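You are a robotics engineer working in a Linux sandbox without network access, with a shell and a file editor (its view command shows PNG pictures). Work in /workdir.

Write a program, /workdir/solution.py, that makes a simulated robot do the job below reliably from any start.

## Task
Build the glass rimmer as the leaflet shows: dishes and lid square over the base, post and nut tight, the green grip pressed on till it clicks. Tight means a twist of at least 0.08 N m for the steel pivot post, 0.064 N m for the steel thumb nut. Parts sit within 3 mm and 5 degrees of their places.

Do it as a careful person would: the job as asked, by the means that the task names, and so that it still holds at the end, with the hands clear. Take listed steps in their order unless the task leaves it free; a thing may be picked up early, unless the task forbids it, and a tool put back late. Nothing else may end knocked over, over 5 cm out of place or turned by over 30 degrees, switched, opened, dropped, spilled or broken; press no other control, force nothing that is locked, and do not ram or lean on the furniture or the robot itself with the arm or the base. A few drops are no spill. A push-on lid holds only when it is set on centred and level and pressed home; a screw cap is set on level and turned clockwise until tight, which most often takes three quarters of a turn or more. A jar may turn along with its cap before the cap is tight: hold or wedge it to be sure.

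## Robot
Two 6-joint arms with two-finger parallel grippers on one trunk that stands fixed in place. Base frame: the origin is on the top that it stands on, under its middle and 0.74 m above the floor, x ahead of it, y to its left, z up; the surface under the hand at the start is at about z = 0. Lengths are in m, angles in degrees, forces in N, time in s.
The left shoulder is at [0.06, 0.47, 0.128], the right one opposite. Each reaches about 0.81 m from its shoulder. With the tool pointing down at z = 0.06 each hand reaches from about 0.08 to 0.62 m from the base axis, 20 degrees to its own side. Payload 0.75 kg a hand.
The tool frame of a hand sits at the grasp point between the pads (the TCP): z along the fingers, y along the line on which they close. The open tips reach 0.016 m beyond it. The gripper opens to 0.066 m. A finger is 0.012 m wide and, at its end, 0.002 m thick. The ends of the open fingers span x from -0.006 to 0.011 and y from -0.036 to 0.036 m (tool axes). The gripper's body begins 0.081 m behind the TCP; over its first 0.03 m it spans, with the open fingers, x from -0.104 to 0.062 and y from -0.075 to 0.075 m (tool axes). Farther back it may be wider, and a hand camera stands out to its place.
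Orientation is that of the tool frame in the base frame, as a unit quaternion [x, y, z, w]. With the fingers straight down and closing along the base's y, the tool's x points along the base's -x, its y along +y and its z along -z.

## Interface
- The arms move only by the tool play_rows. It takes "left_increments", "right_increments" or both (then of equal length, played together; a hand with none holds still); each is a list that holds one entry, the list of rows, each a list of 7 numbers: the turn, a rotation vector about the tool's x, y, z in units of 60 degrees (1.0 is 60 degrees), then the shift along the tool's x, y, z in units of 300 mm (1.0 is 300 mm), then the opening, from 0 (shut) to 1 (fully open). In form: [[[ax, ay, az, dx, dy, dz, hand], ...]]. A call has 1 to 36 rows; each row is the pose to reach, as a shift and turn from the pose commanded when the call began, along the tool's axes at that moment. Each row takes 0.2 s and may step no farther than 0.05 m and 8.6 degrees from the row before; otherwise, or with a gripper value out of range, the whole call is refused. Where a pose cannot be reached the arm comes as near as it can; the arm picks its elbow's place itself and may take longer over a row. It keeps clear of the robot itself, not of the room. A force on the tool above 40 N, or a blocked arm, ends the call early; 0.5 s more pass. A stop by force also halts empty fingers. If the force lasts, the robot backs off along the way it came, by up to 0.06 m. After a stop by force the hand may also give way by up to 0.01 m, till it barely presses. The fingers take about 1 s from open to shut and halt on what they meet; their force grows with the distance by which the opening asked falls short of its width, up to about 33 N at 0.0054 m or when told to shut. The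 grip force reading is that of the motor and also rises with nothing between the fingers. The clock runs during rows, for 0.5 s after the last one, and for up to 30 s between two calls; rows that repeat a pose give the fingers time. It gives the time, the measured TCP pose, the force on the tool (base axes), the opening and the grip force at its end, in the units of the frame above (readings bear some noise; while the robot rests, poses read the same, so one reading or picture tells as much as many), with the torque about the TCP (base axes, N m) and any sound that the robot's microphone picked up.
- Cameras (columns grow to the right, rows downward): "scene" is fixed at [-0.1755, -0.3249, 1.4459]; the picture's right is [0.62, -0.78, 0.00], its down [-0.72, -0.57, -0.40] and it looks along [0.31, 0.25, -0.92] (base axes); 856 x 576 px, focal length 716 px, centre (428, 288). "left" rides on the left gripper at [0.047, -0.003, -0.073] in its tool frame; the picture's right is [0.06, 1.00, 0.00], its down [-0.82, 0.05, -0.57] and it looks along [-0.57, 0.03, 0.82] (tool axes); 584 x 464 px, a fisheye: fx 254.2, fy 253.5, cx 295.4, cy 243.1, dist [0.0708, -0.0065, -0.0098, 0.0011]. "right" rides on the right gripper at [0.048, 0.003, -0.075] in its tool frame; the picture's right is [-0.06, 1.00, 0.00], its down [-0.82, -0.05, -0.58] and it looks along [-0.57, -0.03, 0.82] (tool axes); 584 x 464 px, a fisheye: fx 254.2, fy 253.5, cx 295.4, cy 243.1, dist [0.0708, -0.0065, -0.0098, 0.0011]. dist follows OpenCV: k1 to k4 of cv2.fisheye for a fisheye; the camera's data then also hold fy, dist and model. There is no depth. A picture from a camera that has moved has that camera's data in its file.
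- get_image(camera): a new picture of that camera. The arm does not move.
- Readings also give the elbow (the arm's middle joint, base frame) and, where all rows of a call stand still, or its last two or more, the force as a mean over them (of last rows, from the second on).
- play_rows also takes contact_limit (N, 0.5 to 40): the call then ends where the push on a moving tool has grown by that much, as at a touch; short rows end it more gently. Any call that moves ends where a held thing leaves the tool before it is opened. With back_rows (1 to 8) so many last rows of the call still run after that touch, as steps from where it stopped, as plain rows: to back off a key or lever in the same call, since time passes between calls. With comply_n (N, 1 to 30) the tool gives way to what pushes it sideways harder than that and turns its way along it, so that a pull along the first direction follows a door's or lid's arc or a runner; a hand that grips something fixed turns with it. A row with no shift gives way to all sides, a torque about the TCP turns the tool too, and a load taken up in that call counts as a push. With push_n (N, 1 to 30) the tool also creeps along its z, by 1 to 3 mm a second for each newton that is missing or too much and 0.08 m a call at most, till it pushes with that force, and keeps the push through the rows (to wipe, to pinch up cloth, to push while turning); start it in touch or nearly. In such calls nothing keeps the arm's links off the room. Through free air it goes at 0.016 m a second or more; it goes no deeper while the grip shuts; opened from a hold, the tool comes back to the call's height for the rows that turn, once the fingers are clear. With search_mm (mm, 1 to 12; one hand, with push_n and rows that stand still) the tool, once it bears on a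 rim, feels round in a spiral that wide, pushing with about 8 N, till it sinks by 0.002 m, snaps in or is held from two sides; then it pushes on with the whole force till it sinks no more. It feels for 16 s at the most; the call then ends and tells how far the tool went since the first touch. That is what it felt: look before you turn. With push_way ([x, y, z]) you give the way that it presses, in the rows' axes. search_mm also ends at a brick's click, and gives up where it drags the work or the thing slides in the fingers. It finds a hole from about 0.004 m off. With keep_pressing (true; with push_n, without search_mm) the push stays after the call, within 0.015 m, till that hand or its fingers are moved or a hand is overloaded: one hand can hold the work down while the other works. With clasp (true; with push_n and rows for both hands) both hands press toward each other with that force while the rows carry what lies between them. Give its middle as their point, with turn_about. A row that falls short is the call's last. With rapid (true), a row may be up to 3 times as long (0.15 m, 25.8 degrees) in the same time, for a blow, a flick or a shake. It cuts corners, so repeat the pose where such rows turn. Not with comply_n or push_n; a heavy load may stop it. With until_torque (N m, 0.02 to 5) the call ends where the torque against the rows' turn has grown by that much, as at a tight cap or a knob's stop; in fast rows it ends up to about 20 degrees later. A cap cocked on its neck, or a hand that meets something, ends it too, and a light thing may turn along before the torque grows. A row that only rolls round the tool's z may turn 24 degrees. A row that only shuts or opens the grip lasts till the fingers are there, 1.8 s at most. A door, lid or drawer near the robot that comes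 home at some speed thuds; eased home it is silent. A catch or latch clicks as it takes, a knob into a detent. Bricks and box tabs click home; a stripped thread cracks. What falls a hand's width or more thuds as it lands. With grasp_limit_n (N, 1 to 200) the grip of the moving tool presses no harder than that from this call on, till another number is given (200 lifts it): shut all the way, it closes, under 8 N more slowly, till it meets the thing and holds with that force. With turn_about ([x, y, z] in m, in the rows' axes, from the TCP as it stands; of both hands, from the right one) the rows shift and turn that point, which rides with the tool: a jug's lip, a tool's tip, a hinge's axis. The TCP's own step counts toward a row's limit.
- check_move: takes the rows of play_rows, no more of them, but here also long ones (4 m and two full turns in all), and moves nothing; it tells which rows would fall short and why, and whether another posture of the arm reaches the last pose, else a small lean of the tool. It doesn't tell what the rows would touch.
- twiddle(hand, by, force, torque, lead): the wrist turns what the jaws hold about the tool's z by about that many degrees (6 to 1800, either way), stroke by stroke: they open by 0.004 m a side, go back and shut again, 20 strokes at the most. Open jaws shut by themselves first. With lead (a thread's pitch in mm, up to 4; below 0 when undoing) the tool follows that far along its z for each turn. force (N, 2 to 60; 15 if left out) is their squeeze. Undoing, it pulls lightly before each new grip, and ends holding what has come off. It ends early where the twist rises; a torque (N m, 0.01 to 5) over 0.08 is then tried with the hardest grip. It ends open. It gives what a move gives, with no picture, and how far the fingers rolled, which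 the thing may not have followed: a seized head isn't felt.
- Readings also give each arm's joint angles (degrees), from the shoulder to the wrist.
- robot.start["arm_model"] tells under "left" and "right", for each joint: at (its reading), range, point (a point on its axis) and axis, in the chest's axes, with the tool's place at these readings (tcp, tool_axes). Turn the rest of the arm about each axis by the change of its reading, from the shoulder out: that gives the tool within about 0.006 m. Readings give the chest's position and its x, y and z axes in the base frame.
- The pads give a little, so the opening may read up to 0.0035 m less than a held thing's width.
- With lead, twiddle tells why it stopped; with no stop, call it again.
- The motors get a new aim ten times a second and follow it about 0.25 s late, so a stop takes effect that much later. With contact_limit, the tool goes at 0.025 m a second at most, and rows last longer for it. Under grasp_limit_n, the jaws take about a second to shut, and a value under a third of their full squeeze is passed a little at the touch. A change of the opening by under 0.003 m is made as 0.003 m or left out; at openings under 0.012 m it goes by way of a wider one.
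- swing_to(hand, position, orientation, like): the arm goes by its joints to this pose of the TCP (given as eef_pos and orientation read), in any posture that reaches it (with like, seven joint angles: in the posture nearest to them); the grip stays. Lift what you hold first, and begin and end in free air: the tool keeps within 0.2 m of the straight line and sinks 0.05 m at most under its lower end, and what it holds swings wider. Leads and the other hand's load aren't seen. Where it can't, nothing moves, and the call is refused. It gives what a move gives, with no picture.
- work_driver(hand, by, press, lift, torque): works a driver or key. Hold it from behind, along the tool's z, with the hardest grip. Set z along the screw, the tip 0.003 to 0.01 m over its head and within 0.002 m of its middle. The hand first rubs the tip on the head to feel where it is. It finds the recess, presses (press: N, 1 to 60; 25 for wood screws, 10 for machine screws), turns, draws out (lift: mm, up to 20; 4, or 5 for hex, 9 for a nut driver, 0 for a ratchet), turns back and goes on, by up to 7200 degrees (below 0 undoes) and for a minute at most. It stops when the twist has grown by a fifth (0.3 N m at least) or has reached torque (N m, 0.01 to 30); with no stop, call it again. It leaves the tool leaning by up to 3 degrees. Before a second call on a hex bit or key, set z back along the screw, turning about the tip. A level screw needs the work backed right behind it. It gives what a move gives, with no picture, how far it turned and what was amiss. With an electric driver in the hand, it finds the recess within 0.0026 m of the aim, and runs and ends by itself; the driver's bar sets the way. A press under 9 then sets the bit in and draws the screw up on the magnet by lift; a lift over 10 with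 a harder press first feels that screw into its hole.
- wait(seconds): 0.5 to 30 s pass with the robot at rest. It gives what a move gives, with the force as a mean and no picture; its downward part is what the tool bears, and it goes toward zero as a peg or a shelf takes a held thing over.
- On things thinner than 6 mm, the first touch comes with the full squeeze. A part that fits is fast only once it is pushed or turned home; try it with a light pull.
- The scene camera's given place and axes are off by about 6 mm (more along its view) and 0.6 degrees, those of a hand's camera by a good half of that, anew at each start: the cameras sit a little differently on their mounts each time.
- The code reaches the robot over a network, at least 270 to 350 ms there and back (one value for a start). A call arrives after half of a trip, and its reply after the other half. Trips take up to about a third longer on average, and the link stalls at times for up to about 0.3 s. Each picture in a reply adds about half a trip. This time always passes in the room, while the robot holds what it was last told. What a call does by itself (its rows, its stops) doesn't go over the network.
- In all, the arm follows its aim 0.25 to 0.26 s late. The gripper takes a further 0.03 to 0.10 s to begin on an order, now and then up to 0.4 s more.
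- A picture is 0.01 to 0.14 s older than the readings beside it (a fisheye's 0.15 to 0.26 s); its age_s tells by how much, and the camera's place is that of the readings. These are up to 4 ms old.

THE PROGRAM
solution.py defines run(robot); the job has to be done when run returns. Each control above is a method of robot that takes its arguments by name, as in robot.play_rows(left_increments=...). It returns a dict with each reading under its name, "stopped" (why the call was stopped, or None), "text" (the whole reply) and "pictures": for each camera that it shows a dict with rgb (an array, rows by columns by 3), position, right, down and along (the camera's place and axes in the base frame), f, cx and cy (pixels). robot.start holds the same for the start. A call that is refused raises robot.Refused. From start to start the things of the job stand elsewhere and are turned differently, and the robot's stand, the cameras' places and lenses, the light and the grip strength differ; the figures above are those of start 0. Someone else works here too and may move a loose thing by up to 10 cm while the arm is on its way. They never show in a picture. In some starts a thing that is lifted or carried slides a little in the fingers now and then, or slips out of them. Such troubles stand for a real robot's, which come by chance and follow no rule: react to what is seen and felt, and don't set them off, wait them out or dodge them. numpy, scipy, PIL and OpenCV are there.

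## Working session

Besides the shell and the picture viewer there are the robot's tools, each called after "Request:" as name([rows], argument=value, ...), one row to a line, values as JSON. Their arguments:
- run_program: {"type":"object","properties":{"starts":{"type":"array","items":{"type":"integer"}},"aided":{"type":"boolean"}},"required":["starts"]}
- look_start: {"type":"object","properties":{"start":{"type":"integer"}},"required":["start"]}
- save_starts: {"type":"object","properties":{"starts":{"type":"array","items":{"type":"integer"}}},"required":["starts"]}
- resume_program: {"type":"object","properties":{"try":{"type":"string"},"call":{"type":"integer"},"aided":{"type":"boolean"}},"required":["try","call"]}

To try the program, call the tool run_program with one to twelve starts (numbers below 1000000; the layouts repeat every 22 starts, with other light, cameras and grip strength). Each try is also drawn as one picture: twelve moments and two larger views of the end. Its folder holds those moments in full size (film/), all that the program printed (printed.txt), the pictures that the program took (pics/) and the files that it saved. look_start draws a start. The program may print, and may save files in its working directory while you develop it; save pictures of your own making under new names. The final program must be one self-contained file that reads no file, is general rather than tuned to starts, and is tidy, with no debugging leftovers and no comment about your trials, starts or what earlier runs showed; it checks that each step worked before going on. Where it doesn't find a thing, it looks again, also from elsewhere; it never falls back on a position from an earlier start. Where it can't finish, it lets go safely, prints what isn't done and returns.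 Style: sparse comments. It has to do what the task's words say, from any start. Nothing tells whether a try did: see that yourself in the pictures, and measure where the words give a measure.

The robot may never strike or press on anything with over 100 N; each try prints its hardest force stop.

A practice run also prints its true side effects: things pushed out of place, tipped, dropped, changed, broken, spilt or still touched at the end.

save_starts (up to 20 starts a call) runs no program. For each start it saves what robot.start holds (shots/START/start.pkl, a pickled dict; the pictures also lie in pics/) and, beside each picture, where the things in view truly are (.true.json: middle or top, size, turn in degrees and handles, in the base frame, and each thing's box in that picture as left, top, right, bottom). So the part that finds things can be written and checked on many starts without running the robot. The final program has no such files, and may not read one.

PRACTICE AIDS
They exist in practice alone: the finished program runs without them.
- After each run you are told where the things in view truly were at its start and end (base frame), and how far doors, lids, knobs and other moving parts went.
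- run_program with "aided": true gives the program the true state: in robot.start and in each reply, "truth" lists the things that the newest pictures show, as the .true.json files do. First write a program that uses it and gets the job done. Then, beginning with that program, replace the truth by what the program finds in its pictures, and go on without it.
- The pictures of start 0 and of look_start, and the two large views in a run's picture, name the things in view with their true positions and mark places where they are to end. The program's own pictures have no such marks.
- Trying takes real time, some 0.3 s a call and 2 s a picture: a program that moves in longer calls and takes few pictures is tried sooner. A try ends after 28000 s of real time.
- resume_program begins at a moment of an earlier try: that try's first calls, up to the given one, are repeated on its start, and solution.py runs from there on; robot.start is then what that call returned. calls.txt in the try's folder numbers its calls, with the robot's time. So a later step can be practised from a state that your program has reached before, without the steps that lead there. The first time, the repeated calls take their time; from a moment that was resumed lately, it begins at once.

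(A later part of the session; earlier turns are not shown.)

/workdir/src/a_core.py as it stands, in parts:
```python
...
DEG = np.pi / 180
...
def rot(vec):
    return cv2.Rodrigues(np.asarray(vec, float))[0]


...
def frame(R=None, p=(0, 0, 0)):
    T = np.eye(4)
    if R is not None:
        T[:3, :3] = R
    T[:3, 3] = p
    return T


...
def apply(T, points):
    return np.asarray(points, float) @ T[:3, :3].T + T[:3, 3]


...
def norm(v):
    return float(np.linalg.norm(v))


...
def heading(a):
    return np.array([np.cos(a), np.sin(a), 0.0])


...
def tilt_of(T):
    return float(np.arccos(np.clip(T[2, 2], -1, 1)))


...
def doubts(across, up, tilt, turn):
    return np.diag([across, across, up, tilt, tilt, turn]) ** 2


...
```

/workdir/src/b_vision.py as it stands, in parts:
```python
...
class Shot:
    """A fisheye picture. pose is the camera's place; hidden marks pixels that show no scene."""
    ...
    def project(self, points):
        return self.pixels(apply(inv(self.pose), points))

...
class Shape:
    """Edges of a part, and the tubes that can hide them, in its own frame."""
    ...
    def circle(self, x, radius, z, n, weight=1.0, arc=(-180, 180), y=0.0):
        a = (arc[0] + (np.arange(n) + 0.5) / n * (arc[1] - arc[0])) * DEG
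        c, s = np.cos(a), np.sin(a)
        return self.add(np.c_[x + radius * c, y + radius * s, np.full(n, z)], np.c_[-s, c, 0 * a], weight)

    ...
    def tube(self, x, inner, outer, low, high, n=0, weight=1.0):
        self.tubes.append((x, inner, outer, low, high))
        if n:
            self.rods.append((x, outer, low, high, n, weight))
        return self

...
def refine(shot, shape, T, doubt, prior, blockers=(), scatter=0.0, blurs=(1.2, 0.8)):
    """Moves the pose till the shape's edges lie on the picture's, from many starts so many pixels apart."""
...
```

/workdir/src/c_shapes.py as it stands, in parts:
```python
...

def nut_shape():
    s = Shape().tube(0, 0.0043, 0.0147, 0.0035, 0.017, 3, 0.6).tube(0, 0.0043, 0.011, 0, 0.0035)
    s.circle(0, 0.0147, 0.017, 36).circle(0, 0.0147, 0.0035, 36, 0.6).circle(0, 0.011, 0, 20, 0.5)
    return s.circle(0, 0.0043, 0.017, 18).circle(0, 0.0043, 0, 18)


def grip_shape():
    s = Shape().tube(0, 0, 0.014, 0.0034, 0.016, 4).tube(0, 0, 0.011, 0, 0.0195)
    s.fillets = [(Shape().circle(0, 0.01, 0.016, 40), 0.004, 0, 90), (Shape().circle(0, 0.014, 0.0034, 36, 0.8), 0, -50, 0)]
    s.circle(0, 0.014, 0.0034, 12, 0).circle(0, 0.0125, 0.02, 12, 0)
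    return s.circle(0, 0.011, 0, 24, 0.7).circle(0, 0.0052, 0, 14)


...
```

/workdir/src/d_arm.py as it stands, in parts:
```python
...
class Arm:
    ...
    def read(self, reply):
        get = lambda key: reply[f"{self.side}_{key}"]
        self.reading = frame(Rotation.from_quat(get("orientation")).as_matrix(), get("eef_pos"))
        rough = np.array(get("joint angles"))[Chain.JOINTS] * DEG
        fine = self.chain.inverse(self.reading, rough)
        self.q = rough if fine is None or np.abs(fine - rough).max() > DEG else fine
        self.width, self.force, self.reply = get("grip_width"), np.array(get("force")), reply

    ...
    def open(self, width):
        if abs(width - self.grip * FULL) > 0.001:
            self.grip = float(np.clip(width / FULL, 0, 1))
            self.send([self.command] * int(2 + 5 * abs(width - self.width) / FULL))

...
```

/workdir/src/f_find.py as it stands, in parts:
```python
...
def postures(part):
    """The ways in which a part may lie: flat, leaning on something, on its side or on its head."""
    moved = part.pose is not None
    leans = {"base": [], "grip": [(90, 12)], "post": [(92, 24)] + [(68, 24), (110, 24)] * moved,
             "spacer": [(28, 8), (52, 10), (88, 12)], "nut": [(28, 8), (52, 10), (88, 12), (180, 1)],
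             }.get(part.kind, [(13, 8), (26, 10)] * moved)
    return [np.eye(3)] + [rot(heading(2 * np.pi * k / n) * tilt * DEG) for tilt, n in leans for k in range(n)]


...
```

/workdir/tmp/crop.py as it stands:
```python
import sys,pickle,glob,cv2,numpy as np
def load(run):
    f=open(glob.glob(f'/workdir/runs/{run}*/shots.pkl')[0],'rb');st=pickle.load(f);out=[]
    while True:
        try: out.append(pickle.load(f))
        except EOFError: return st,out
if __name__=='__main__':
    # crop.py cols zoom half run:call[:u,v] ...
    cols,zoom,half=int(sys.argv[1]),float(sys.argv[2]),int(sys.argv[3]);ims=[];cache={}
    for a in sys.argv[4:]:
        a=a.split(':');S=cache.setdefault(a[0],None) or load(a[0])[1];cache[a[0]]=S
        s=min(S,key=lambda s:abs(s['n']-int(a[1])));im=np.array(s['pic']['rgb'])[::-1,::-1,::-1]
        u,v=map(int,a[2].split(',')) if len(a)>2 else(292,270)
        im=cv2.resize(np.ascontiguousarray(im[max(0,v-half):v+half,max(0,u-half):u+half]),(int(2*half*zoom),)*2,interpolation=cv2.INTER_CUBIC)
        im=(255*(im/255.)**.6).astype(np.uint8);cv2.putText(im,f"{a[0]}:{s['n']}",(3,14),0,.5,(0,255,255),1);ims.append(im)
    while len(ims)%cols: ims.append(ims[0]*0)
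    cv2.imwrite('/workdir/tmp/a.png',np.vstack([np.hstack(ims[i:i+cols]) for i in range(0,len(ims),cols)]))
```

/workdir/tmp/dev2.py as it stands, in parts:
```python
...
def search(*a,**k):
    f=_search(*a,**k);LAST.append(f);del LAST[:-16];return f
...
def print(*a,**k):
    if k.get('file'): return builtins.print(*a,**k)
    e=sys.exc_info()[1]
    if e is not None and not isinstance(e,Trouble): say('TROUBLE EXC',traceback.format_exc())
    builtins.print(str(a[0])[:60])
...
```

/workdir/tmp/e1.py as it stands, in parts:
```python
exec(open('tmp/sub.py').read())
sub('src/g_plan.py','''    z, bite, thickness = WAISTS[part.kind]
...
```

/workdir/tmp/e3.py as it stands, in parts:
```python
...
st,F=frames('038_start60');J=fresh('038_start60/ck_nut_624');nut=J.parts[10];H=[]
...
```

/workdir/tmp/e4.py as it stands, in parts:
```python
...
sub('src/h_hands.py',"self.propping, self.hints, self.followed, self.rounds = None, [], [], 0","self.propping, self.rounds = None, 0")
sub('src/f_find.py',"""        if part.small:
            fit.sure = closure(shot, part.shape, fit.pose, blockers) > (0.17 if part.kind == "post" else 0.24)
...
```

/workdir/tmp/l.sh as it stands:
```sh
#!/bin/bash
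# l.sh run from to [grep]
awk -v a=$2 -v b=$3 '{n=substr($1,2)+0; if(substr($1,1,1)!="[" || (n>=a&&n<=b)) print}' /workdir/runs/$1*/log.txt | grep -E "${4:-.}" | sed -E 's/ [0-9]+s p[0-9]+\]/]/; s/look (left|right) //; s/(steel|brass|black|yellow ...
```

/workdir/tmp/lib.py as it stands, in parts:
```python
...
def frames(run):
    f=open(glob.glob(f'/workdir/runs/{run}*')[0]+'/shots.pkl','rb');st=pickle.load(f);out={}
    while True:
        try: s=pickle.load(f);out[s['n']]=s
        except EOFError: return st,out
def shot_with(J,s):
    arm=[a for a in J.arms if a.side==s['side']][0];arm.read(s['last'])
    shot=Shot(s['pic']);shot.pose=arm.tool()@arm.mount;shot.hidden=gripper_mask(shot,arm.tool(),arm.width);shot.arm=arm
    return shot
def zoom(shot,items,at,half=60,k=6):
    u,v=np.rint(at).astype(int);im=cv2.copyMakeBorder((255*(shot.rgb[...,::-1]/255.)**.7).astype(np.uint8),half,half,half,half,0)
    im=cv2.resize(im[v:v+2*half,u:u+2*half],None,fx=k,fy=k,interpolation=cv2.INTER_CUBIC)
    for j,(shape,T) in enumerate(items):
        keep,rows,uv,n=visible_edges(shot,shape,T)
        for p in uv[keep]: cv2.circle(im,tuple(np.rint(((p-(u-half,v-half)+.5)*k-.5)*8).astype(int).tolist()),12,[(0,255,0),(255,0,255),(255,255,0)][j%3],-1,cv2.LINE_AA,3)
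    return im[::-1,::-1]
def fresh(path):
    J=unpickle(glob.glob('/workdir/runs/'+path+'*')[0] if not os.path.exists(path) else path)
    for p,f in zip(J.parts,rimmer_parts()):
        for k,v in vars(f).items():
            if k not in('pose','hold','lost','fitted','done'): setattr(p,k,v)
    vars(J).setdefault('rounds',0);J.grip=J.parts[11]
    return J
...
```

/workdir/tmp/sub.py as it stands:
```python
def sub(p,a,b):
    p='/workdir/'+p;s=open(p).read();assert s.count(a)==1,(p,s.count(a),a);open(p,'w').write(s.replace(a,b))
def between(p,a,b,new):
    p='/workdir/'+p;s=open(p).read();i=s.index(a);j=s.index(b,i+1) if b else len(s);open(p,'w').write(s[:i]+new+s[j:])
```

```bash
cd /workdir && cat tmp/lib.py tmp/dev.py tmp/dev2.py tmp/t17.py tmp/v.sh; ls runs/047_start116 | head -40
```

```text
import glob,sys,pickle,json,time,os
sys.path.insert(0,'/workdir/tmp')
from crop import load
for _f in sorted(glob.glob('/workdir/src/[a-y]*.py'))+['/workdir/tmp/dev.py']: exec(compile(open(_f).read(),_f,'exec'))
def unpickle(path):
    return _U(io.BytesIO(zlib.decompress(open(path,'rb').read()))).load()[1]
def frames(run):
    f=open(glob.glob(f'/workdir/runs/{run}*')[0]+'/shots.pkl','rb');st=pickle.load(f);out={}
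    while True:
        try: s=pickle.load(f);out[s['n']]=s
        except EOFError: return st,out
def shot_with(J,s):
    arm=[a for a in J.arms if a.side==s['side']][0];arm.read(s['last'])
    shot=Shot(s['pic']);shot.pose=arm.tool()@arm.mount;shot.hidden=gripper_mask(shot,arm.tool(),arm.width);shot.arm=arm
    return shot
def zoom(shot,items,at,half=60,k=6):
    u,v=np.rint(at).astype(int);im=cv2.copyMakeBorder((255*(shot.rgb[...,::-1]/255.)**.7).astype(np.uint8),half,half,half,half,0)
    im=cv2.resize(im[v:v+2*half,u:u+2*half],None,fx=k,fy=k,interpolation=cv2.INTER_CUBIC)
    for j,(shape,T) in enumerate(items):
        keep,rows,uv,n=visible_edges(shot,shape,T)
        for p in uv[keep]: cv2.circle(im,tuple(np.rint(((p-(u-half,v-half)+.5)*k-.5)*8).astype(int).tolist()),12,[(0,255,0),(255,0,255),(255,255,0)][j%3],-1,cv2.LINE_AA,3)
    return im[::-1,::-1]
def fresh(path):
    J=unpickle(glob.glob('/workdir/runs/'+path+'*')[0] if not os.path.exists(path) else path)
    for p,f in zip(J.parts,rimmer_parts()):
        for k,v in vars(f).items():
            if k not in('pose','hold','lost','fitted','done'): setattr(p,k,v)
    vars(J).setdefault('rounds',0);J.grip=J.parts[11]
    return J
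Arm.may_go=lambda s,T:True

# ---- development harness
import pickle, io, base64, time, traceback, zlib
np.set_printoptions(precision=1,suppress=True,linewidth=200)
NAMES={'black rimmer base':'black base','steel pivot post':'steel post','yellow sponge ring':'yellow sponge','white salt dish':'white dish','pink sugar dish':'pink dish','red spice dish':'red dish','black rimmer lid':'black lid','steel thumb nut':'steel nut','green lid grip':'green grip','brass spacer':'brass spacer'}
def tpose(x):
    p=np.array(x['centre'],float)
    if x['size'][0]>.15: p=p-heading(x['yaw']*DEG)*(x['size'][0]/2-.06)
    p[2]-=x['size'][2]/2
    if not x.get('tilt'): p[2]=x['foot_top_z'][0]
    return upright(p,x.get('yaw',0)*DEG)
class Tap:
    def __init__(s,r):
        s.r=r;s.start=r.start;s.Refused=r.Refused;s.n=0;s.f=open('log.txt','w');s.truth=r.start.get('truth');s.clock=0;s.pics=0
        s.shots=open('shots.pkl','wb');s.last={a:b for a,b in r.start.items() if a not in('text','pictures','truth')};pickle.dump(dict(r.start),s.shots)
    def say(s,*a):
        print(f'[{s.n} {s.clock:.0f}s p{s.pics}]',*a,file=s.f,flush=True)
    def __getattr__(s,name):
        def call(**k):
            try: r=getattr(s.r,name)(**k)
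            except s.r.Refused as e:
                s.say('REFUSED',name,e);raise
            s.n+=1;s.clock=r.get('clock',s.clock);s.pics+=name=='get_image'
            if r.get('truth'): s.truth=r['truth']
            if name=='get_image': pickle.dump(dict(n=s.n,side=k['camera'],pic=dict(r['pictures'][k['camera']]),last=s.last,truth=r.get('truth')),s.shots);s.shots.flush()
            elif 'clock' in r: s.last={a:b for a,b in r.items() if a not in('text','pictures','truth')}
            known=('stops so far','head pan','clock','left_','right_','chest','left joints allow','right joints allow')
            extra=[l for l in r.get('text','').split('\n') if l and not l.startswith(known)]
            if name not in('get_image','check_move') and (r.get('stopped') or name!='play_rows' or len(extra)>0): s.say('  >',name,{a:b for a,b in k.items() if 'incr' not in a},' | '.join(extra)[:600])
            return r
        return call
TAP=None
def say(*a): TAP.say(*a)
def show(T): return f'{np.round(T[:3,3]*1e3,1)} yaw {yaw_of(T)/DEG:.1f} z {np.round(T[:2,2]/DEG,1)}'
def showg(g): return f'{np.round(g[:3]*1e3,1)}mm {np.round(g[3:]/DEG,1)}deg'
def true(part):
    L=[x for x in TAP.truth or [] if NAMES.get(x['name'])==part.name]
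    return min(L,key=lambda x:norm(np.array(x['centre'])-part.pose[:3,3])) if L else None
def showt(part):
    x=true(part);return 'unseen' if x is None else f"{np.round(tpose(x)[:3,3]*1e3)} yaw {x.get('yaw')} tilt {x.get('tilt')}"
class _P(pickle.Pickler):
    def persistent_id(s,o):
        if o is TAP: return 'robot'
        if isinstance(o,type) and globals().get(o.__name__) is o and o.__module__==Tap.__module__: return o.__name__
class _U(pickle.Unpickler):
    def persistent_load(s,k): return TAP if k=='robot' else globals()[k]
def checkpoint(job,name):
    b=io.BytesIO();_P(b).dump((TAP.n,job));open(f'ck_{name}_{TAP.n}.pkl','wb').write(zlib.compress(b.getvalue()));say('== checkpoint',name)
def snap(shot,items,name):
    im=(255*(shot.rgb[...,::-1]/255.)**.7).astype(np.uint8);im=cv2.resize(im,None,fx=2,fy=2,interpolation=cv2.INTER_CUBIC)
    for k,(shape,T,bl) in enumerate(items):
        keep,rows,uv,n=visible_edges(shot,shape,T,bl)
        for p in uv[keep]: cv2.circle(im,tuple(np.rint(((p+.5)*2-.5)*8).astype(int).tolist()),7,[(0,255,0),(255,0,255),(255,255,0)][k%3],-1,cv2.LINE_AA,3)
    cv2.imwrite(f'o{TAP.n:04d}_{name}.jpg',im[::-1,::-1],[1,88])
def run(robot):
    global TAP
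    TAP=Tap(robot)
    try:
        job=None
        if RESUME:
            TAP.n,job=_U(io.BytesIO(zlib.decompress(base64.b64decode(RESUME)))).load()
            for p,f in zip(job.parts,rimmer_parts()):
                for k,v in vars(f).items():
                    if k not in('pose','hold','lost','fitted','done'): setattr(p,k,v)
            vars(job).setdefault('rounds',0);job.grip=job.parts[11]
            for a in job.arms: vars(a).setdefault('clicked',False)
        main(TAP,job)
    except Exception as e:
        say(traceback.format_exc());print('EXC',repr(e)[:200])


# ---- logging wrappers
def wrap_method(cls,name,before=None,after=None):
    f=getattr(cls,name)
    def g(s,*a,**k):
        c=before(s,*a,**k) if before else None
        r=f(s,*a,**k)
        if after: after(c,r,s,*a,**k)
        return r
    setattr(cls,name,g)
def rel(part):
    x=true(part)
    if x is None: return 'unseen'
    T=tpose(x)
    if part.small: d=apply(part.pose,[0,0,part.height/2])-x['centre']
    else: d=(part.pose-T)[:3,3]
    return f"err {np.round(d*1e3,1)}"+(f" yaw {wrap(yaw_of(part.pose)-yaw_of(T))/DEG:.1f}" if part.eyed else '')+(f" tilt {tilt_of(part.pose)/DEG:.0f}/{x['tilt']}" if x['tilt']>1 or tilt_of(part.pose)>.03 else '')
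LAST=[]
_search=search
def search(*a,**k):
    f=_search(*a,**k);LAST.append(f);del LAST[:-16];return f
ITEMS=[]
def _flush():
    if ITEMS:
        shot,n=ITEMS[0];m=TAP.n;TAP.n=n;snap(shot,ITEMS[1:],shot.arm.side);TAP.n=m;ITEMS.clear()
def _shot(c,r,s,arm): _flush();ITEMS.append((r,TAP.n))
wrap_method(Map,'shoot',None,_shot)
def _pre(s,shot,part=None,*a,**k): LAST.clear();return (part or shot.arm.held).pose,shot.arm.held and shot.arm.held.hold
def _scores(): return '/'.join(f'{f.score:.2f}' for f in LAST)+f' s{LAST[-1].seen:.2f}'
EACH=[]
def _track(c,r,s,shot,part,alone=False):
    ITEMS.extend((p.shape,p.pose,s.blockers(p)) for p in s.parts if p is part or p.fitted and part is s.base)
    n=1+sum(p.fitted for p in s.parts)*(part is s.base and not alone);n=n if n>1 and r else 0
    top=[p for p in s.parts if p.eyed and p.fitted]
    say('  see',part.name,'/'.join(f'{f.score:.2f}' for f in LAST[:len(LAST)-n]),f's{LAST[0].seen:.2f}',' '.join(f'{f.score*100:.0f}' for f in LAST[len(LAST)-n:]),'' if r else 'MISS','d',np.round(gap(c[0],part.pose)[:3]*1e3,1),rel(part),('skews '+' '.join(f'{s.skew(p)/DEG:.1f}' for p in top)) if top and part is s.base else '')
wrap_method(Hands,'track',_pre,_track)
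def _refit(c,r,s,shot):
    p=shot.arm.held;ITEMS.append((p.shape,p.pose,()));say('  held',p.name,_scores(),'d',showg(gap(c[1],p.hold)),rel(p))
wrap_method(Hands,'refit',_pre,_refit)
def _note(c,r,s,shot,part,fit):
    ITEMS.append((part.shape,part.pose,()));say(' NOTE',part.name,f'{fit.score:.2f}',np.round(part.pose[:3,3]*1e3),rel(part))
wrap_method(Hands,'note',None,_note)
wrap_method(Hands,'take',lambda s,arm,part,way,*a:say('TAKE',arm.side,part.name,'direct' if way.direct else 'STAGE',f'yaw {hand_yaw(way.tool(part.pose))/DEG:.0f} lean {180-tilt_of(way.tool(part.pose))/DEG:.0f}',np.round(arm.solve(way.tool(part.pose))/DEG)),lambda c,r,s,arm,*a:say(' width',arm.width,arm.reply[arm.side+'_finger_force']))
wrap_method(Hands,'inspect',lambda s,p:say('INSPECT',p.name))
wrap_method(Hands,'survey',lambda s,a,st:say('SURVEY',a.side,st))
wrap_method(Hands,'set_down',lambda s,a:say('SET DOWN',a.held.name))
wrap_method(Hands,'let_go',None,lambda c,r,s,a,k:say(' let go'))
wrap_method(Arm,'push',None,lambda c,r,s,goal,*a:say(' push',showg(gap(goal,s.tool())),s.force,s.held and np.round(apply(s.tool()@s.held.hold,PIVOT*s.held.eyed)[2]*1e3,1)))
wrap_method(Arm,'settle',lambda *a,**k:TAP.n,lambda c,r,s,goal,*a,**k:say('  settle',r,TAP.n-c,showg(gap(goal,s.tool()))))
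ROLLS=[]
def _roll(c,r,s,a):
    if a>0: ROLLS.append(f"{'*' if a<.3 else ''}{r*100:.0f}")
    elif ROLLS: say(' rolls',' '.join(ROLLS));ROLLS.clear()
wrap_method(Arm,'roll',None,_roll)
def _fix(s,part,z,*a):
    if ROLLS: say(' rolls',' '.join(ROLLS));ROLLS.clear()
    c=PIVOT*part.eyed;say('FIX',part.name,np.round((apply(part.pose,c)-apply(s.place(part,z),c))*1e3,1),f'skew {s.skew(part)/DEG:.1f}' if part.eyed else '','TRUE',showt(part),'base',showt(s.base))
wrap_method(Job,'fix',_fix)
wrap_method(Job,'mate',lambda s,a,top,*k,**kk:say('MATE',a.held.name,top))
wrap_method(Job,'fit',lambda s,p:(checkpoint(s,p.kind),say('FIT',p.name,f'cpu {time.process_time():.0f}')))
def _init(s,*a):
    Exception.__init__(s,*a);say('TROUBLE',*a,[f.name for f in traceback.extract_stack() if f.name not in('g','_init','run','main','<module>')][-7:]);_flush()
Trouble.__init__=_init
wrap_method(Job,'on_rimmer',None,lambda c,r,s,p:r and say('THERE',p.name,show(p.pose),showt(p)))
wrap_method(Job,'prepare',None,lambda c,r,s:say('LOST',[p.name for p in s.parts if p.lost],[np.round(a.errors[:6]/DEG,1) for a in s.arms]))
import sys,builtins
def print(*a,**k):
    if k.get('file'): return builtins.print(*a,**k)
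    e=sys.exc_info()[1]
    if e is not None and not isinstance(e,Trouble): say('TROUBLE EXC',traceback.format_exc())
    builtins.print(str(a[0])[:60])
PF=[]
def _pl(c,r,s,commands,**k):
    if not PF: PF.append(open('poses.txt','w'))
    T=s.tool();print(TAP.n,s.side[0],len(commands),np.round(T[:3,3]*1e3,1),'z',np.round(T[:2,2]/DEG,1),'cmd',np.round(gap(T,s.tool(s.command))[:3]*1e3,1),'dq',np.round((s.q-c)/DEG,2).tolist(),'lead',np.round((s.command-s.q)/DEG,2).tolist(),'F',s.force,'w',s.width,file=PF[0],flush=True)
wrap_method(Arm,'send',lambda s,*a,**k:s.q,_pl)
def main(robot,J):
    J=J or Job(robot)
    try:
        if STOP:
            J.parts[STOP:]=[p for p in J.parts[STOP:]]
            f=Job.fit
            def fit(s,p):
                if s.parts.index(p)>=STOP: checkpoint(s,p.kind);raise KeyboardInterrupt
                f(s,p)
            Job.fit=fit
        J.build();J.attempt(J.recover);say('BUILT',tskews());print('built')
    except KeyboardInterrupt: say('PAUSED')
    finally: _flush()
def tskews():
    t={x['name']:x for x in TAP.truth or []};B=t.get('black rimmer base')
    return B and [round(float(-apply(inv(tpose(B)),tpose(t[k])[:3,3])[1]/.082/DEG),1) for k in ('white salt dish','pink sugar dish','red spice dish','black rimmer lid') if k in t]
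def _quiet(s,*a):
    global say
    old=say;say=lambda *a:a[0]=='FIX' or old(*a);return old
def _skews(c,r,s):
    global say
    say=c;ITEMS[1:]=[(p.shape,p.pose,()) for p in s.parts if p.eyed];say('SKEWS',[round(s.skew(p)/DEG,1) for p in r],'true',np.array(tskews()))
wrap_method(Job,'measure_skews',_quiet,_skews)
wrap_method(Job,'nudge',None,lambda c,r,s,p,b:say('NUDGE',p.name,round(b*1e3,1),round(r*1e3,1)))
wrap_method(Hands,'tell_ends',None,lambda c,r,s,shot,p:say('ENDS',np.round(p.pose[:3,2],2),rel(p)))
# ---- practice drops
DROPS={};ARMED=[None]
def _plan_drops(J):
    rng=np.random.default_rng(int(abs(TAP.start['left_eef_pos'][0]*1e4+TAP.start['right_eef_pos'][1]*1e7))+SEED)
    weights=np.array([0,5,1.5,1,1,1,1,1,1,1.5,3,2.5])*[not p.done for p in J.parts]
    for i in rng.choice(12,min(INJECT,(weights>0).sum()),False,weights/weights.sum()):
        DROPS[J.parts[i]]=[('lift',1),('travel',rng.uniform(.2,.9)),('travel',rng.uniform(.2,.9)),('travel',1)][rng.integers(4)]
    say('DROPS',[(p.name,w,round(f,2)) for p,(w,f) in DROPS.items()])
def _arm(when):
    def f(s,*a,**k):
        arm=s if when=='lift' else a[0]
        ARMED[0]=arm.held in DROPS and DROPS[arm.held][0]==when
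    return f
def _disarm(*a,**k): ARMED[0]=None
wrap_method(Arm,'rise',_arm('lift'),_disarm);wrap_method(Job,'bring',_arm('travel'),_disarm)
_send=Arm.send
def _dropping(s,commands,**k):
    if ARMED[0] and s.held in DROPS:
        when,f=DROPS[s.held]
        if when=='lift' or norm(gap(s.tool(),s.tool(commands[-1]))[:2])>.05:
            del DROPS[s.held];ARMED[0]=None
            _send(s,list(commands[:max(1,int(f*len(commands)))]))
            s.grip=min(1,(s.width+(.02 if s.held.soft else .008))/FULL);_send(s,[s.command]*5);s.grip=0.;_send(s,[s.command]*2);s.lose_command()
            say('DROP',s.held.name,when,np.round((s.tool()@s.held.hold)[:3,3]*1e3));raise Trouble('dropped')
    _send(s,commands,**k)
Arm.send=_dropping
wrap_method(Job,'build',lambda s:INJECT and _plan_drops(s))
exec(open('/workdir/tmp/lib.py').read())
import sys
run,ck,name,lo,hi,step,half=sys.argv[1],sys.argv[2],sys.argv[3],*map(int,sys.argv[4:8])
st,F=frames(run);J=fresh(f'{run}/{ck}');ims=[]
for n in F:
    if lo<=n<=hi:
        s=F[n];t=[x for x in s['truth'] if name in x['name']]
        if not t: continue
        shot=shot_with(J,s);uv=shot.project(np.array(t[0]['centre']))
        if not shot.sees(uv) or norm(t[0]['centre']-shot.pose[:3,3])>.36: continue
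        im=cv2.resize(zoom(shot,[],uv,half,2),(200,200),interpolation=cv2.INTER_AREA);cv2.putText(im,f"{n} t{t[0]['tilt']}",(3,14),0,.5,(0,255,255),1);ims.append(im)
ims=ims[::step][:21]
while len(ims)%7: ims.append(ims[0]*0)
cv2.imwrite('tmp/a.png',np.vstack([np.hstack(ims[i:i+7]) for i in range(0,len(ims),7)]))
#!/bin/bash
# v.sh run from to [extra]
W=${W:-150} /workdir/tmp/l.sh $1 $2 $3 "TROUBLE|BUILT|FIT|LOST|SKEWS|NUDGE|THERE|NOTE|TAKE|SET|ENDS|DROP|  >${4:+|$4}" | sed -E "s/\['_run.*'attempt',//; s/\['build', 'attempt', //; s/'//g" | grep -v "J.build"
calls.txt
ck_base_53.pkl
ck_dish_288.pkl
ck_dish_366.pkl
ck_dish_387.pkl
ck_dish_484.pkl
ck_lid_595.pkl
ck_lid_625.pkl
ck_nut_1068.pkl
ck_nut_1119.pkl
ck_nut_689.pkl
ck_nut_733.pkl
ck_nut_795.pkl
ck_nut_880.pkl
ck_nut_931.pkl
ck_nut_986.pkl
ck_post_73.pkl
ck_spacer_328.pkl
ck_spacer_431.pkl
ck_spacer_452.pkl
ck_spacer_554.pkl
ck_sponge_258.pkl
film
film.png
log.txt
o0005_right.jpg
o0008_right.jpg
o0012_left.jpg
o0016_right.jpg
o0019_right.jpg
o0022_right.jpg
o0024_right.jpg
o0026_right.jpg
o0028_right.jpg
o0031_right.jpg
o0035_left.jpg
o0037_left.jpg
o0040_left.jpg
o0042_left.jpg
o0044_left.jpg
```

```bash
cd /workdir && cat > tmp/t18.py <<'E'
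exec(open('/workdir/tmp/lib.py').read())
import sys
# closest views of the nut with tilt, over many runs
rows=[]
for d in sorted(glob.glob('runs/04[07]_start*')):
    run=os.path.basename(d)
    try: st,F=frames(run)
    except Exception as e: continue
    for n,s in F.items():
        t=[x for x in s['truth'] or [] if 'nut' in x['name']]
        if not t: continue
        d_=norm(np.array(t[0]['centre'])-s['pic']['position'])
        sh=Shot.__new__(Shot)
        if d_<.2 and t[0]['tilt']>20: rows.append((run,n,round(d_,3),t[0]['tilt']))
print(len(rows));print(rows[::max(1,len(rows)//60)])
E
python tmp/t18.py
```

```text
96
[('040_start104', 423, 0.164, 49), ('040_start104', 428, 0.193, 49), ('040_start104', 430, 0.182, 49), ('040_start104', 432, 0.182, 49), ('040_start104', 434, 0.196, 49), ('040_start104', 498, 0.164, 49), ('040_start104', 552, 0.181, 49), ('040_start104', 554, 0.16, 49), ('040_start104', 557, 0.147, 49), ('040_start104', 559, 0.146, 49), ('040_start104', 561, 0.167, 49), ('040_start104', 590, 0.138, 49), ('040_start104', 593, 0.159, 49), ('040_start104', 595, 0.134, 49), ('040_start104', 601, 0.115, 49), ('040_start104', 603, 0.115, 48), ('040_start104', 605, 0.141, 48), ('040_start104', 674, 0.149, 48), ('040_start104', 677, 0.148, 48), ('040_start104', 682, 0.143, 48), ('040_start104', 684, 0.115, 48), ('040_start104', 686, 0.097, 48), ('040_start104', 688, 0.097, 48), ('040_start104', 690, 0.097, 48), ('047_start116', 740, 0.141, 160), ('047_start116', 745, 0.145, 160), ('047_start116', 749, 0.143, 160), ('047_start116', 751, 0.115, 160), ('047_start116', 758, 0.097, 160), ('047_start116', 760, 0.096, 160), ('047_start116', 762, 0.096, 160), ('047_start116', 766, 0.096, 167), ('047_start116', 769, 0.096, 179), ('047_start126', 409, 0.16, 49), ('047_start126',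 414, 0.191, 49), ('047_start126', 417, 0.179, 49), ('047_start126', 419, 0.178, 49), ('047_start126', 421, 0.193, 49), ('047_start126', 487, 0.16, 49), ('047_start126', 490, 0.195, 49), ('047_start126', 492, 0.175, 49), ('047_start126', 494, 0.163, 49), ('047_start126', 496, 0.162, 48), ('047_start126', 498, 0.181, 48), ('047_start126', 529, 0.181, 48), ('047_start126', 531, 0.159, 48), ('047_start126', 534, 0.145, 48), ('047_start126', 536, 0.145, 46), ('047_start126', 538, 0.166, 46), ('047_start126', 580, 0.136, 46), ('047_start126', 583, 0.158, 46), ('047_start126', 585, 0.131, 46), ('047_start126', 588, 0.116, 46), ('047_start126', 590, 0.116, 46), ('047_start126', 592, 0.141, 46), ('047_start126', 671, 0.147, 46), ('047_start126', 674, 0.141, 46), ('047_start126', 679, 0.143, 46), ('047_start126', 681, 0.116, 46), ('047_start126', 684, 0.097, 46), ('047_start126', 686, 0.096, 46), ('047_start126', 688, 0.097, 46), ('047_start130', 766, 0.115, 90), ('047_start130', 768, 0.189, 90), ('047_start130', 774, 0.192, 90), ('047_start130', 777, 0.143, 90), ('047_start130', 781, 0.15, 90), ('047_start130', 921, 0.191, 90), ('047_start130', 926, 0.146, 90), ('047_start130', 929, 0.191, 90), ('047_start130', 933, 0.133, 90), ('047_start130', 936, 0.183, 90), ('047_start130', 937, 0.183, 90), ('047_start130', 959, 0.19, 90), ('047_start130', 964, 0.146, 90), ('047_start130', 967, 0.19, 90), ('047_start130', 972, 0.137, 90), ('047_start130', 977, 0.189, 90), ('047_start130', 981, 0.185, 90), ('047_start130', 1003, 0.19, 90), ('047_start130', 1008, 0.147, 90), ('047_start130', 1010, 0.192, 90), ('047_start130', 1014, 0.139, 90), ('047_start130', 1017, 0.116, 90), ('047_start130', 1026, 0.097, 90), ('047_start130', 1028, 0.097, 90), ('047_start130', 1030, 0.097, 89), ('047_start130',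 1034, 0.098, 90), ('047_start130', 1041, 0.145, 90), ('047_start130', 1044, 0.152, 90), ('047_start130', 1047, 0.15, 90), ('047_start130', 1052, 0.143, 90), ('047_start130', 1054, 0.114, 90), ('047_start130', 1056, 0.094, 90), ('047_start130', 1058, 0.094, 90), ('047_start130', 1060, 0.095, 90)]
```

```bash
cd /workdir && cat > tmp/t19.py <<'E'
exec(open('/workdir/tmp/lib.py').read())
ims=[]
for run,ck,ns in (('047_start116','ck_nut_733',(751,758,762,769)),('047_start130','ck_nut',(766,1017,1026,1056)),('040_start104','ck_nut',(601,603,684,686))):
    st,F=frames(run);J=fresh(f'{run}/{ck}')
    for n in ns:
        s=F[n];t=[x for x in s['truth'] if 'nut' in x['name']][0]
        shot=shot_with(J,s);uv=shot.project(np.array(t['centre']))
        im=np.ascontiguousarray(zoom(shot,[],uv,48,4));cv2.putText(im,f"{n} t{t['tilt']}",(3,14),0,.5,(0,255,255),1);ims.append(im)
        print(n,t['size'],t['centre'])
cv2.imwrite('tmp/a.png',np.vstack([np.hstack(ims[i:i+4]) for i in range(0,len(ims),4)]))
E
python tmp/t19.py
```

```text
751 [0.03, 0.03, 0.017] [0.166, 0.021, 0.013]
758 [0.03, 0.03, 0.017] [0.166, 0.021, 0.013]
762 [0.03, 0.03, 0.017] [0.166, 0.021, 0.042]
769 [0.03, 0.03, 0.017] [0.183, -0.004, 0.134]
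766 [0.03, 0.03, 0.017] [0.202, -0.004, 0.115]
1017 [0.03, 0.03, 0.017] [0.207, 0.041, 0.015]
1026 [0.03, 0.03, 0.017] [0.207, 0.041, 0.015]
1056 [0.03, 0.03, 0.017] [0.401, 0.08, 0.015]
601 [0.03, 0.03, 0.017] [0.185, 0.208, 0.013]
603 [0.03, 0.03, 0.017] [0.185, 0.208, 0.013]
684 [0.03, 0.03, 0.017] [0.185, 0.208, 0.013]
686 [0.03, 0.03, 0.017] [0.185, 0.208, 0.013]
```

View /workdir/tmp/a.png

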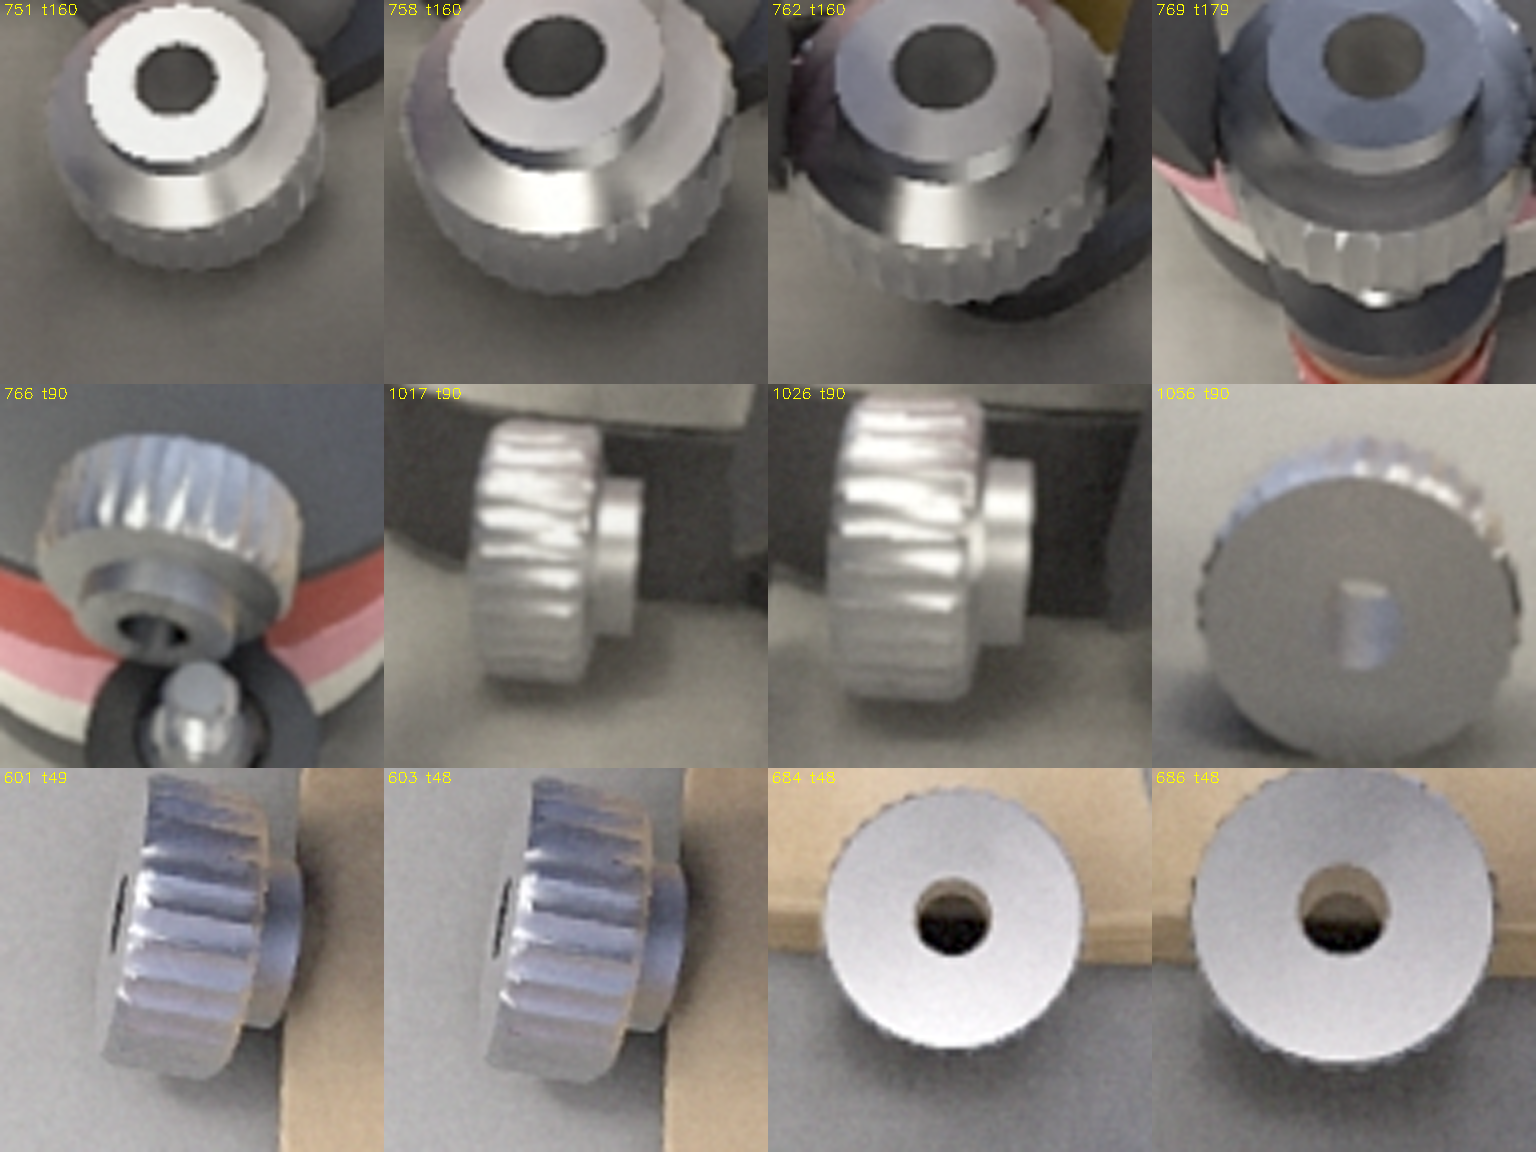

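```bash
cd /workdir && cat > tmp/t20.py <<'E'
exec(open('/workdir/tmp/lib.py').read())
def ns(rc=.009,hc=.004,hk=.006,rk=.0147,rb=.0043):
    s = Shape().tube(0, rb, rk, hk, 0.017, 3, 0.6).tube(0, rb, rc, 0, hk, 0)
    s.circle(0, rk, 0.017, 36).circle(0, rk, hk, 36, 0.6).circle(0, rc, 0, 24, 0.8).circle(0, rc, hc, 16, 0.5)
    return s.circle(0, rb, 0.017, 18).circle(0, rb, 0, 18)
views=[]
for run,ck,nn in (('047_start116','ck_nut_733',(751,758,762)),('047_start130','ck_nut',(766,1017,1026,1056)),('040_start104','ck_nut',(601,684))):
    st,F=frames(run);J=fresh(f'{run}/{ck}');nut=J.parts[10]
    for n in nn:
        s=F[n];t=[x for x in s['truth'] if 'nut' in x['name']][0]
        shot=shot_with(J,s);c=np.array(t['centre']);sh=ns()
        fits=[]
        for a in np.arange(24)*15*DEG:
            R=rot(heading(a)*t['tilt']*DEG);T=frame(R,c-R@nut.middle)
            fits.append(search(shot,sh,T,doubts(.003,.002,6*DEG,6*DEG),(),1))
        f=max(fits,key=lambda f:f.worth);views.append((shot,f.pose,n));print(n,round(f.score,2),round(tilt_of(f.pose)/DEG),t['tilt'],np.round((apply(f.pose,nut.middle)-c)*1e3,1),'old',round(search(shot,nut_shape(),f.pose,doubts(.002,.002,4*DEG,4*DEG)).score,2))
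def sc(**k): 
    sh=ns(**k);return np.array([refine(s,sh,T,doubts(.002,.002,4*DEG,4*DEG),T,(),1.2).score for s,T,n in views])
for key,vals in dict(rc=(.0085,.009,.0095),hc=(.003,.0035,.004,.0045,.005),hk=(.005,.0055,.006,.0065,.007),rk=(.0141,.0144,.0147,.015),rb=(.004,.0042,.0044)).items():
    for v in vals: r=sc(**{key:v});print(key,v,round(r.mean(),3),np.round(r*100))
ims=[np.ascontiguousarray(zoom(s,[(ns(),T)],s.project(apply(T,nut.middle)),52,3)) for s,T,n in views];ims.append(ims[0]*0)
cv2.imwrite('tmp/a.png',np.vstack([np.hstack(ims[i:i+5]) for i in range(0,len(ims),5)]))
E
python tmp/t20.py
```

```text
751 0.67 159 160 [ 7.7 -3.9  2.1] old 0.56
758 0.65 159 160 [ 7.4 -3.7  2.2] old 0.57
762 0.69 158 160 [ 7.6 -3.8  0.8] old 0.58
766 0.58 91 90 [ 1.1  3.  -0.6] old 0.53
1017 0.61 90 90 [0.4 1.3 2.8] old 0.55
1026 0.64 90 90 [1.4 1.2 2. ] old 0.55
1056 0.48 95 90 [-2.3  0.7 -1. ] old 0.47
601 0.55 54 49 [ 1.8  1.6 -0.4] old 0.45
684 0.76 49 48 [6.1 0.6 0.5] old 0.76
rc 0.0085 0.579 [54. 53. 55. 54. 62. 64. 48. 56. 76.]
rc 0.009 0.627 [67. 65. 69. 59. 62. 64. 48. 55. 76.]
rc 0.0095 0.607 [66. 59. 62. 57. 61. 63. 48. 55. 76.]
hc 0.003 0.615 [66. 63. 67. 57. 60. 62. 48. 53. 76.]
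hc 0.0035 0.619 [67. 64. 69. 58. 60. 62. 48. 54. 76.]
hc 0.004 0.627 [67. 65. 69. 59. 62. 64. 48. 55. 76.]
hc 0.0045 0.625 [67. 64. 69. 58. 62. 64. 48. 55. 76.]
hc 0.005 0.618 [66. 63. 68. 57. 61. 63. 48. 54. 76.]
hk 0.005 0.623 [65. 59. 64. 62. 66. 64. 47. 57. 76.]
hk 0.0055 0.621 [66. 61. 66. 59. 65. 62. 47. 57. 76.]
hk 0.006 0.627 [67. 65. 69. 59. 62. 64. 48. 55. 76.]
hk 0.0065 0.627 [68. 66. 70. 58. 61. 62. 48. 54. 76.]
hk 0.007 0.617 [67. 66. 68. 57. 60. 59. 48. 54. 76.]
rk 0.0141 0.604 [63. 59. 64. 56. 61. 63. 48. 58. 71.]
rk 0.0144 0.621 [65. 63. 68. 57. 61. 64. 48. 57. 75.]
rk 0.0147 0.627 [67. 65. 69. 59. 62. 64. 48. 55. 76.]
rk 0.015 0.618 [66. 63. 65. 61. 62. 62. 48. 54. 76.]
rb 0.004 0.616 [68. 62. 63. 62. 62. 64. 48. 55. 71.]
rb 0.0042 0.63 [68. 65. 69. 60. 62. 64. 48. 55. 76.]
rb 0.0044 0.615 [64. 62. 67. 57. 62. 64. 47. 55. 75.]
```

View /workdir/tmp/a.png

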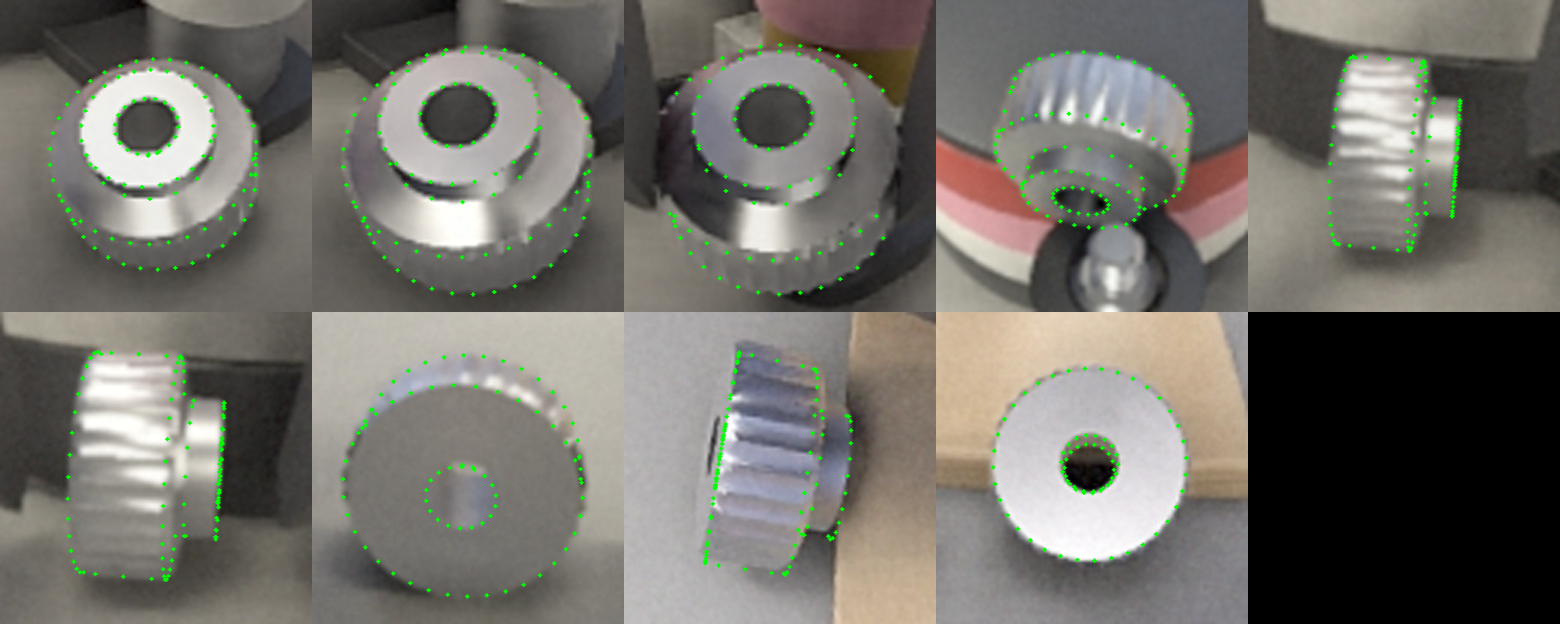

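```bash
cd /workdir && python - <<'E'
exec(open('tmp/sub.py').read())
between('src/c_shapes.py','def nut_shape():','def grip_shape():','''def nut_shape():
    s = Shape().tube(0, 0.0042, 0.0147, 0.006, 0.017, 3, 0.6).tube(0, 0.0042, 0.009, 0, 0.006)
    s.circle(0, 0.0147, 0.017, 36).circle(0, 0.0147, 0.006, 36, 0.6).circle(0, 0.009, 0.004, 16, 0.5)
    return s.circle(0, 0.009, 0, 24, 0.8).circle(0, 0.0042, 0.017, 18).circle(0, 0.0042, 0, 18)


''')
sub('src/f_find.py','"nut": [(28, 8), (52, 10), (88, 12), (180, 1)]','"nut": [(28, 8), (52, 10), (88, 12), (180, 1)] + [(150, 8)] * moved')
E
cat tmp/sub.py; grep -n "def nut_shape" -A8 src/c_shapes.py
grep -n "left the tool\|left the" runs/04*/log.txt | cut -c1-220 | head -40
```

```text
def sub(p,a,b):
    p='/workdir/'+p;s=open(p).read();assert s.count(a)==1,(p,s.count(a),a);open(p,'w').write(s.replace(a,b))
def between(p,a,b,new):
    p='/workdir/'+p;s=open(p).read();i=s.index(a);j=s.index(b,i+1) if b else len(s);open(p,'w').write(s[:i]+new+s[j:])
94:def nut_shape():
95-    s = Shape().tube(0, 0.0042, 0.0147, 0.006, 0.017, 3, 0.6).tube(0, 0.0042, 0.009, 0, 0.006)
96-    s.circle(0, 0.0147, 0.017, 36).circle(0, 0.0147, 0.006, 36, 0.6).circle(0, 0.009, 0.004, 16, 0.5)
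97-    return s.circle(0, 0.009, 0, 24, 0.8).circle(0, 0.0042, 0.017, 18).circle(0, 0.0042, 0, 18)
98-
99-
100-def grip_shape():
101-    s = Shape().tube(0, 0, 0.014, 0.0034, 0.016, 4).tube(0, 0, 0.011, 0, 0.0195)
102-    s.fillets = [(Shape().circle(0, 0.01, 0.016, 40), 0.004, 0, 90), (Shape().circle(0, 0.014, 0.0034, 36, 0.8), 0, -50, 0)]
runs/040_start101/log.txt:117:[208 493s p49]   > play_rows {} stops so far: 1, the hardest at 40 N | stopped in row 7 (right hand): the held thing left the tool; the commanded pose is now the measured one
runs/040_start101/log.txt:118:[208 493s p49] TROUBLE the right arm stopped: stopped in row 7 (right hand): the held thing left the tool; the commanded pose is now the measured one ['fit', 'fit_post', 'go', 'move', 'follo
runs/040_start101/log.txt:221:[450 976s p90]   > play_rows {} stops so far: 1, the hardest at 40 N | stopped in row 15 (right hand): the held thing left the tool; the commanded pose is now the measured one
runs/040_start101/log.txt:222:[450 976s p90] TROUBLE the right arm stopped: stopped in row 15 (right hand): the held thing left the tool; the commanded pose is now the measured one ['bring', 'travel', 'go', 'move', 'foll
runs/040_start104/log.txt:447:[880 1562s p167]   > play_rows {} stopped in row 1 (left hand): the held thing left the tool; the commanded pose is now the measured one
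runs/040_start104/log.txt:448:[880 1562s p167] TROUBLE the left arm stopped: stopped in row 1 (left hand): the held thing left the tool; the commanded pose is now the measured one ['build', 'attempt', 'fit', 'fit_nut', '
runs/040_start105/log.txt:517:[926 1865s p209]   > play_rows {} stopped in row 2 (left hand): the held thing left the tool; the commanded pose is now the measured one
runs/040_start105/log.txt:518:[926 1865s p209] TROUBLE the left arm stopped: stopped in row 2 (left hand): the held thing left the tool; the commanded pose is now the measured one ['build', 'attempt', 'fit', 'fit_nut', '
runs/040_start90/log.txt:234:[415 799s p92]   > play_rows {} stopped in row 7 (left hand): the held thing left the tool; the commanded pose is now the measured one
runs/040_start90/log.txt:235:[415 799s p92] TROUBLE the left arm stopped: stopped in row 7 (left hand): the held thing left the tool; the commanded pose is now the measured one ['fit_ring', 'pick', 'rise', 'move', 'follo
runs/040_start94/log.txt:294:[514 1007s p118]   > play_rows {} stopped in row 15 (left hand): the held thing left the tool; the commanded pose is now the measured one
runs/040_start94/log.txt:295:[514 1007s p118] TROUBLE the left arm stopped: stopped in row 15 (left hand): the held thing left the tool; the commanded pose is now the measured one ['bring', 'travel', 'go', 'move', 'follo
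runs/040_start96/log.txt:402:[647 1430s p157]   > play_rows {} stopped in row 8 (right hand): the held thing left the tool; the commanded pose is now the measured one
runs/040_start96/log.txt:403:[647 1430s p157] TROUBLE the right arm stopped: stopped in row 8 (right hand): the held thing left the tool; the commanded pose is now the measured one ['fit_ring', 'pick', 'rise', 'move', 'f
runs/040_start98/log.txt:332:[609 1369s p136]   > play_rows {} stopped in row 8 (left hand): the held thing left the tool; the commanded pose is now the measured one
runs/040_start98/log.txt:333:[609 1369s p136] TROUBLE the left arm stopped: stopped in row 8 (left hand): the held thing left the tool; the commanded pose is now the measured one ['fit_ring', 'pick', 'rise', 'move', 'fol
runs/047_start114/log.txt:477:[980 1817s p189]   > play_rows {} stopped in row 1 (left hand): the held thing left the tool; the commanded pose is now the measured one
runs/047_start114/log.txt:478:[980 1817s p189] TROUBLE the left arm stopped: stopped in row 1 (left hand): the held thing left the tool; the commanded pose is now the measured one ['build', 'attempt', 'fit', 'fit_nut', '
runs/047_start125/log.txt:620:[1203 2739s p257]   > play_rows {} stopped in row 1 (left hand): the held thing left the tool; the commanded pose is now the measured one
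runs/047_start125/log.txt:621:[1203 2739s p257] TROUBLE the left arm stopped: stopped in row 1 (left hand): the held thing left the tool; the commanded pose is now the measured one ['build', 'attempt', 'fit', 'fit_nut', 
```

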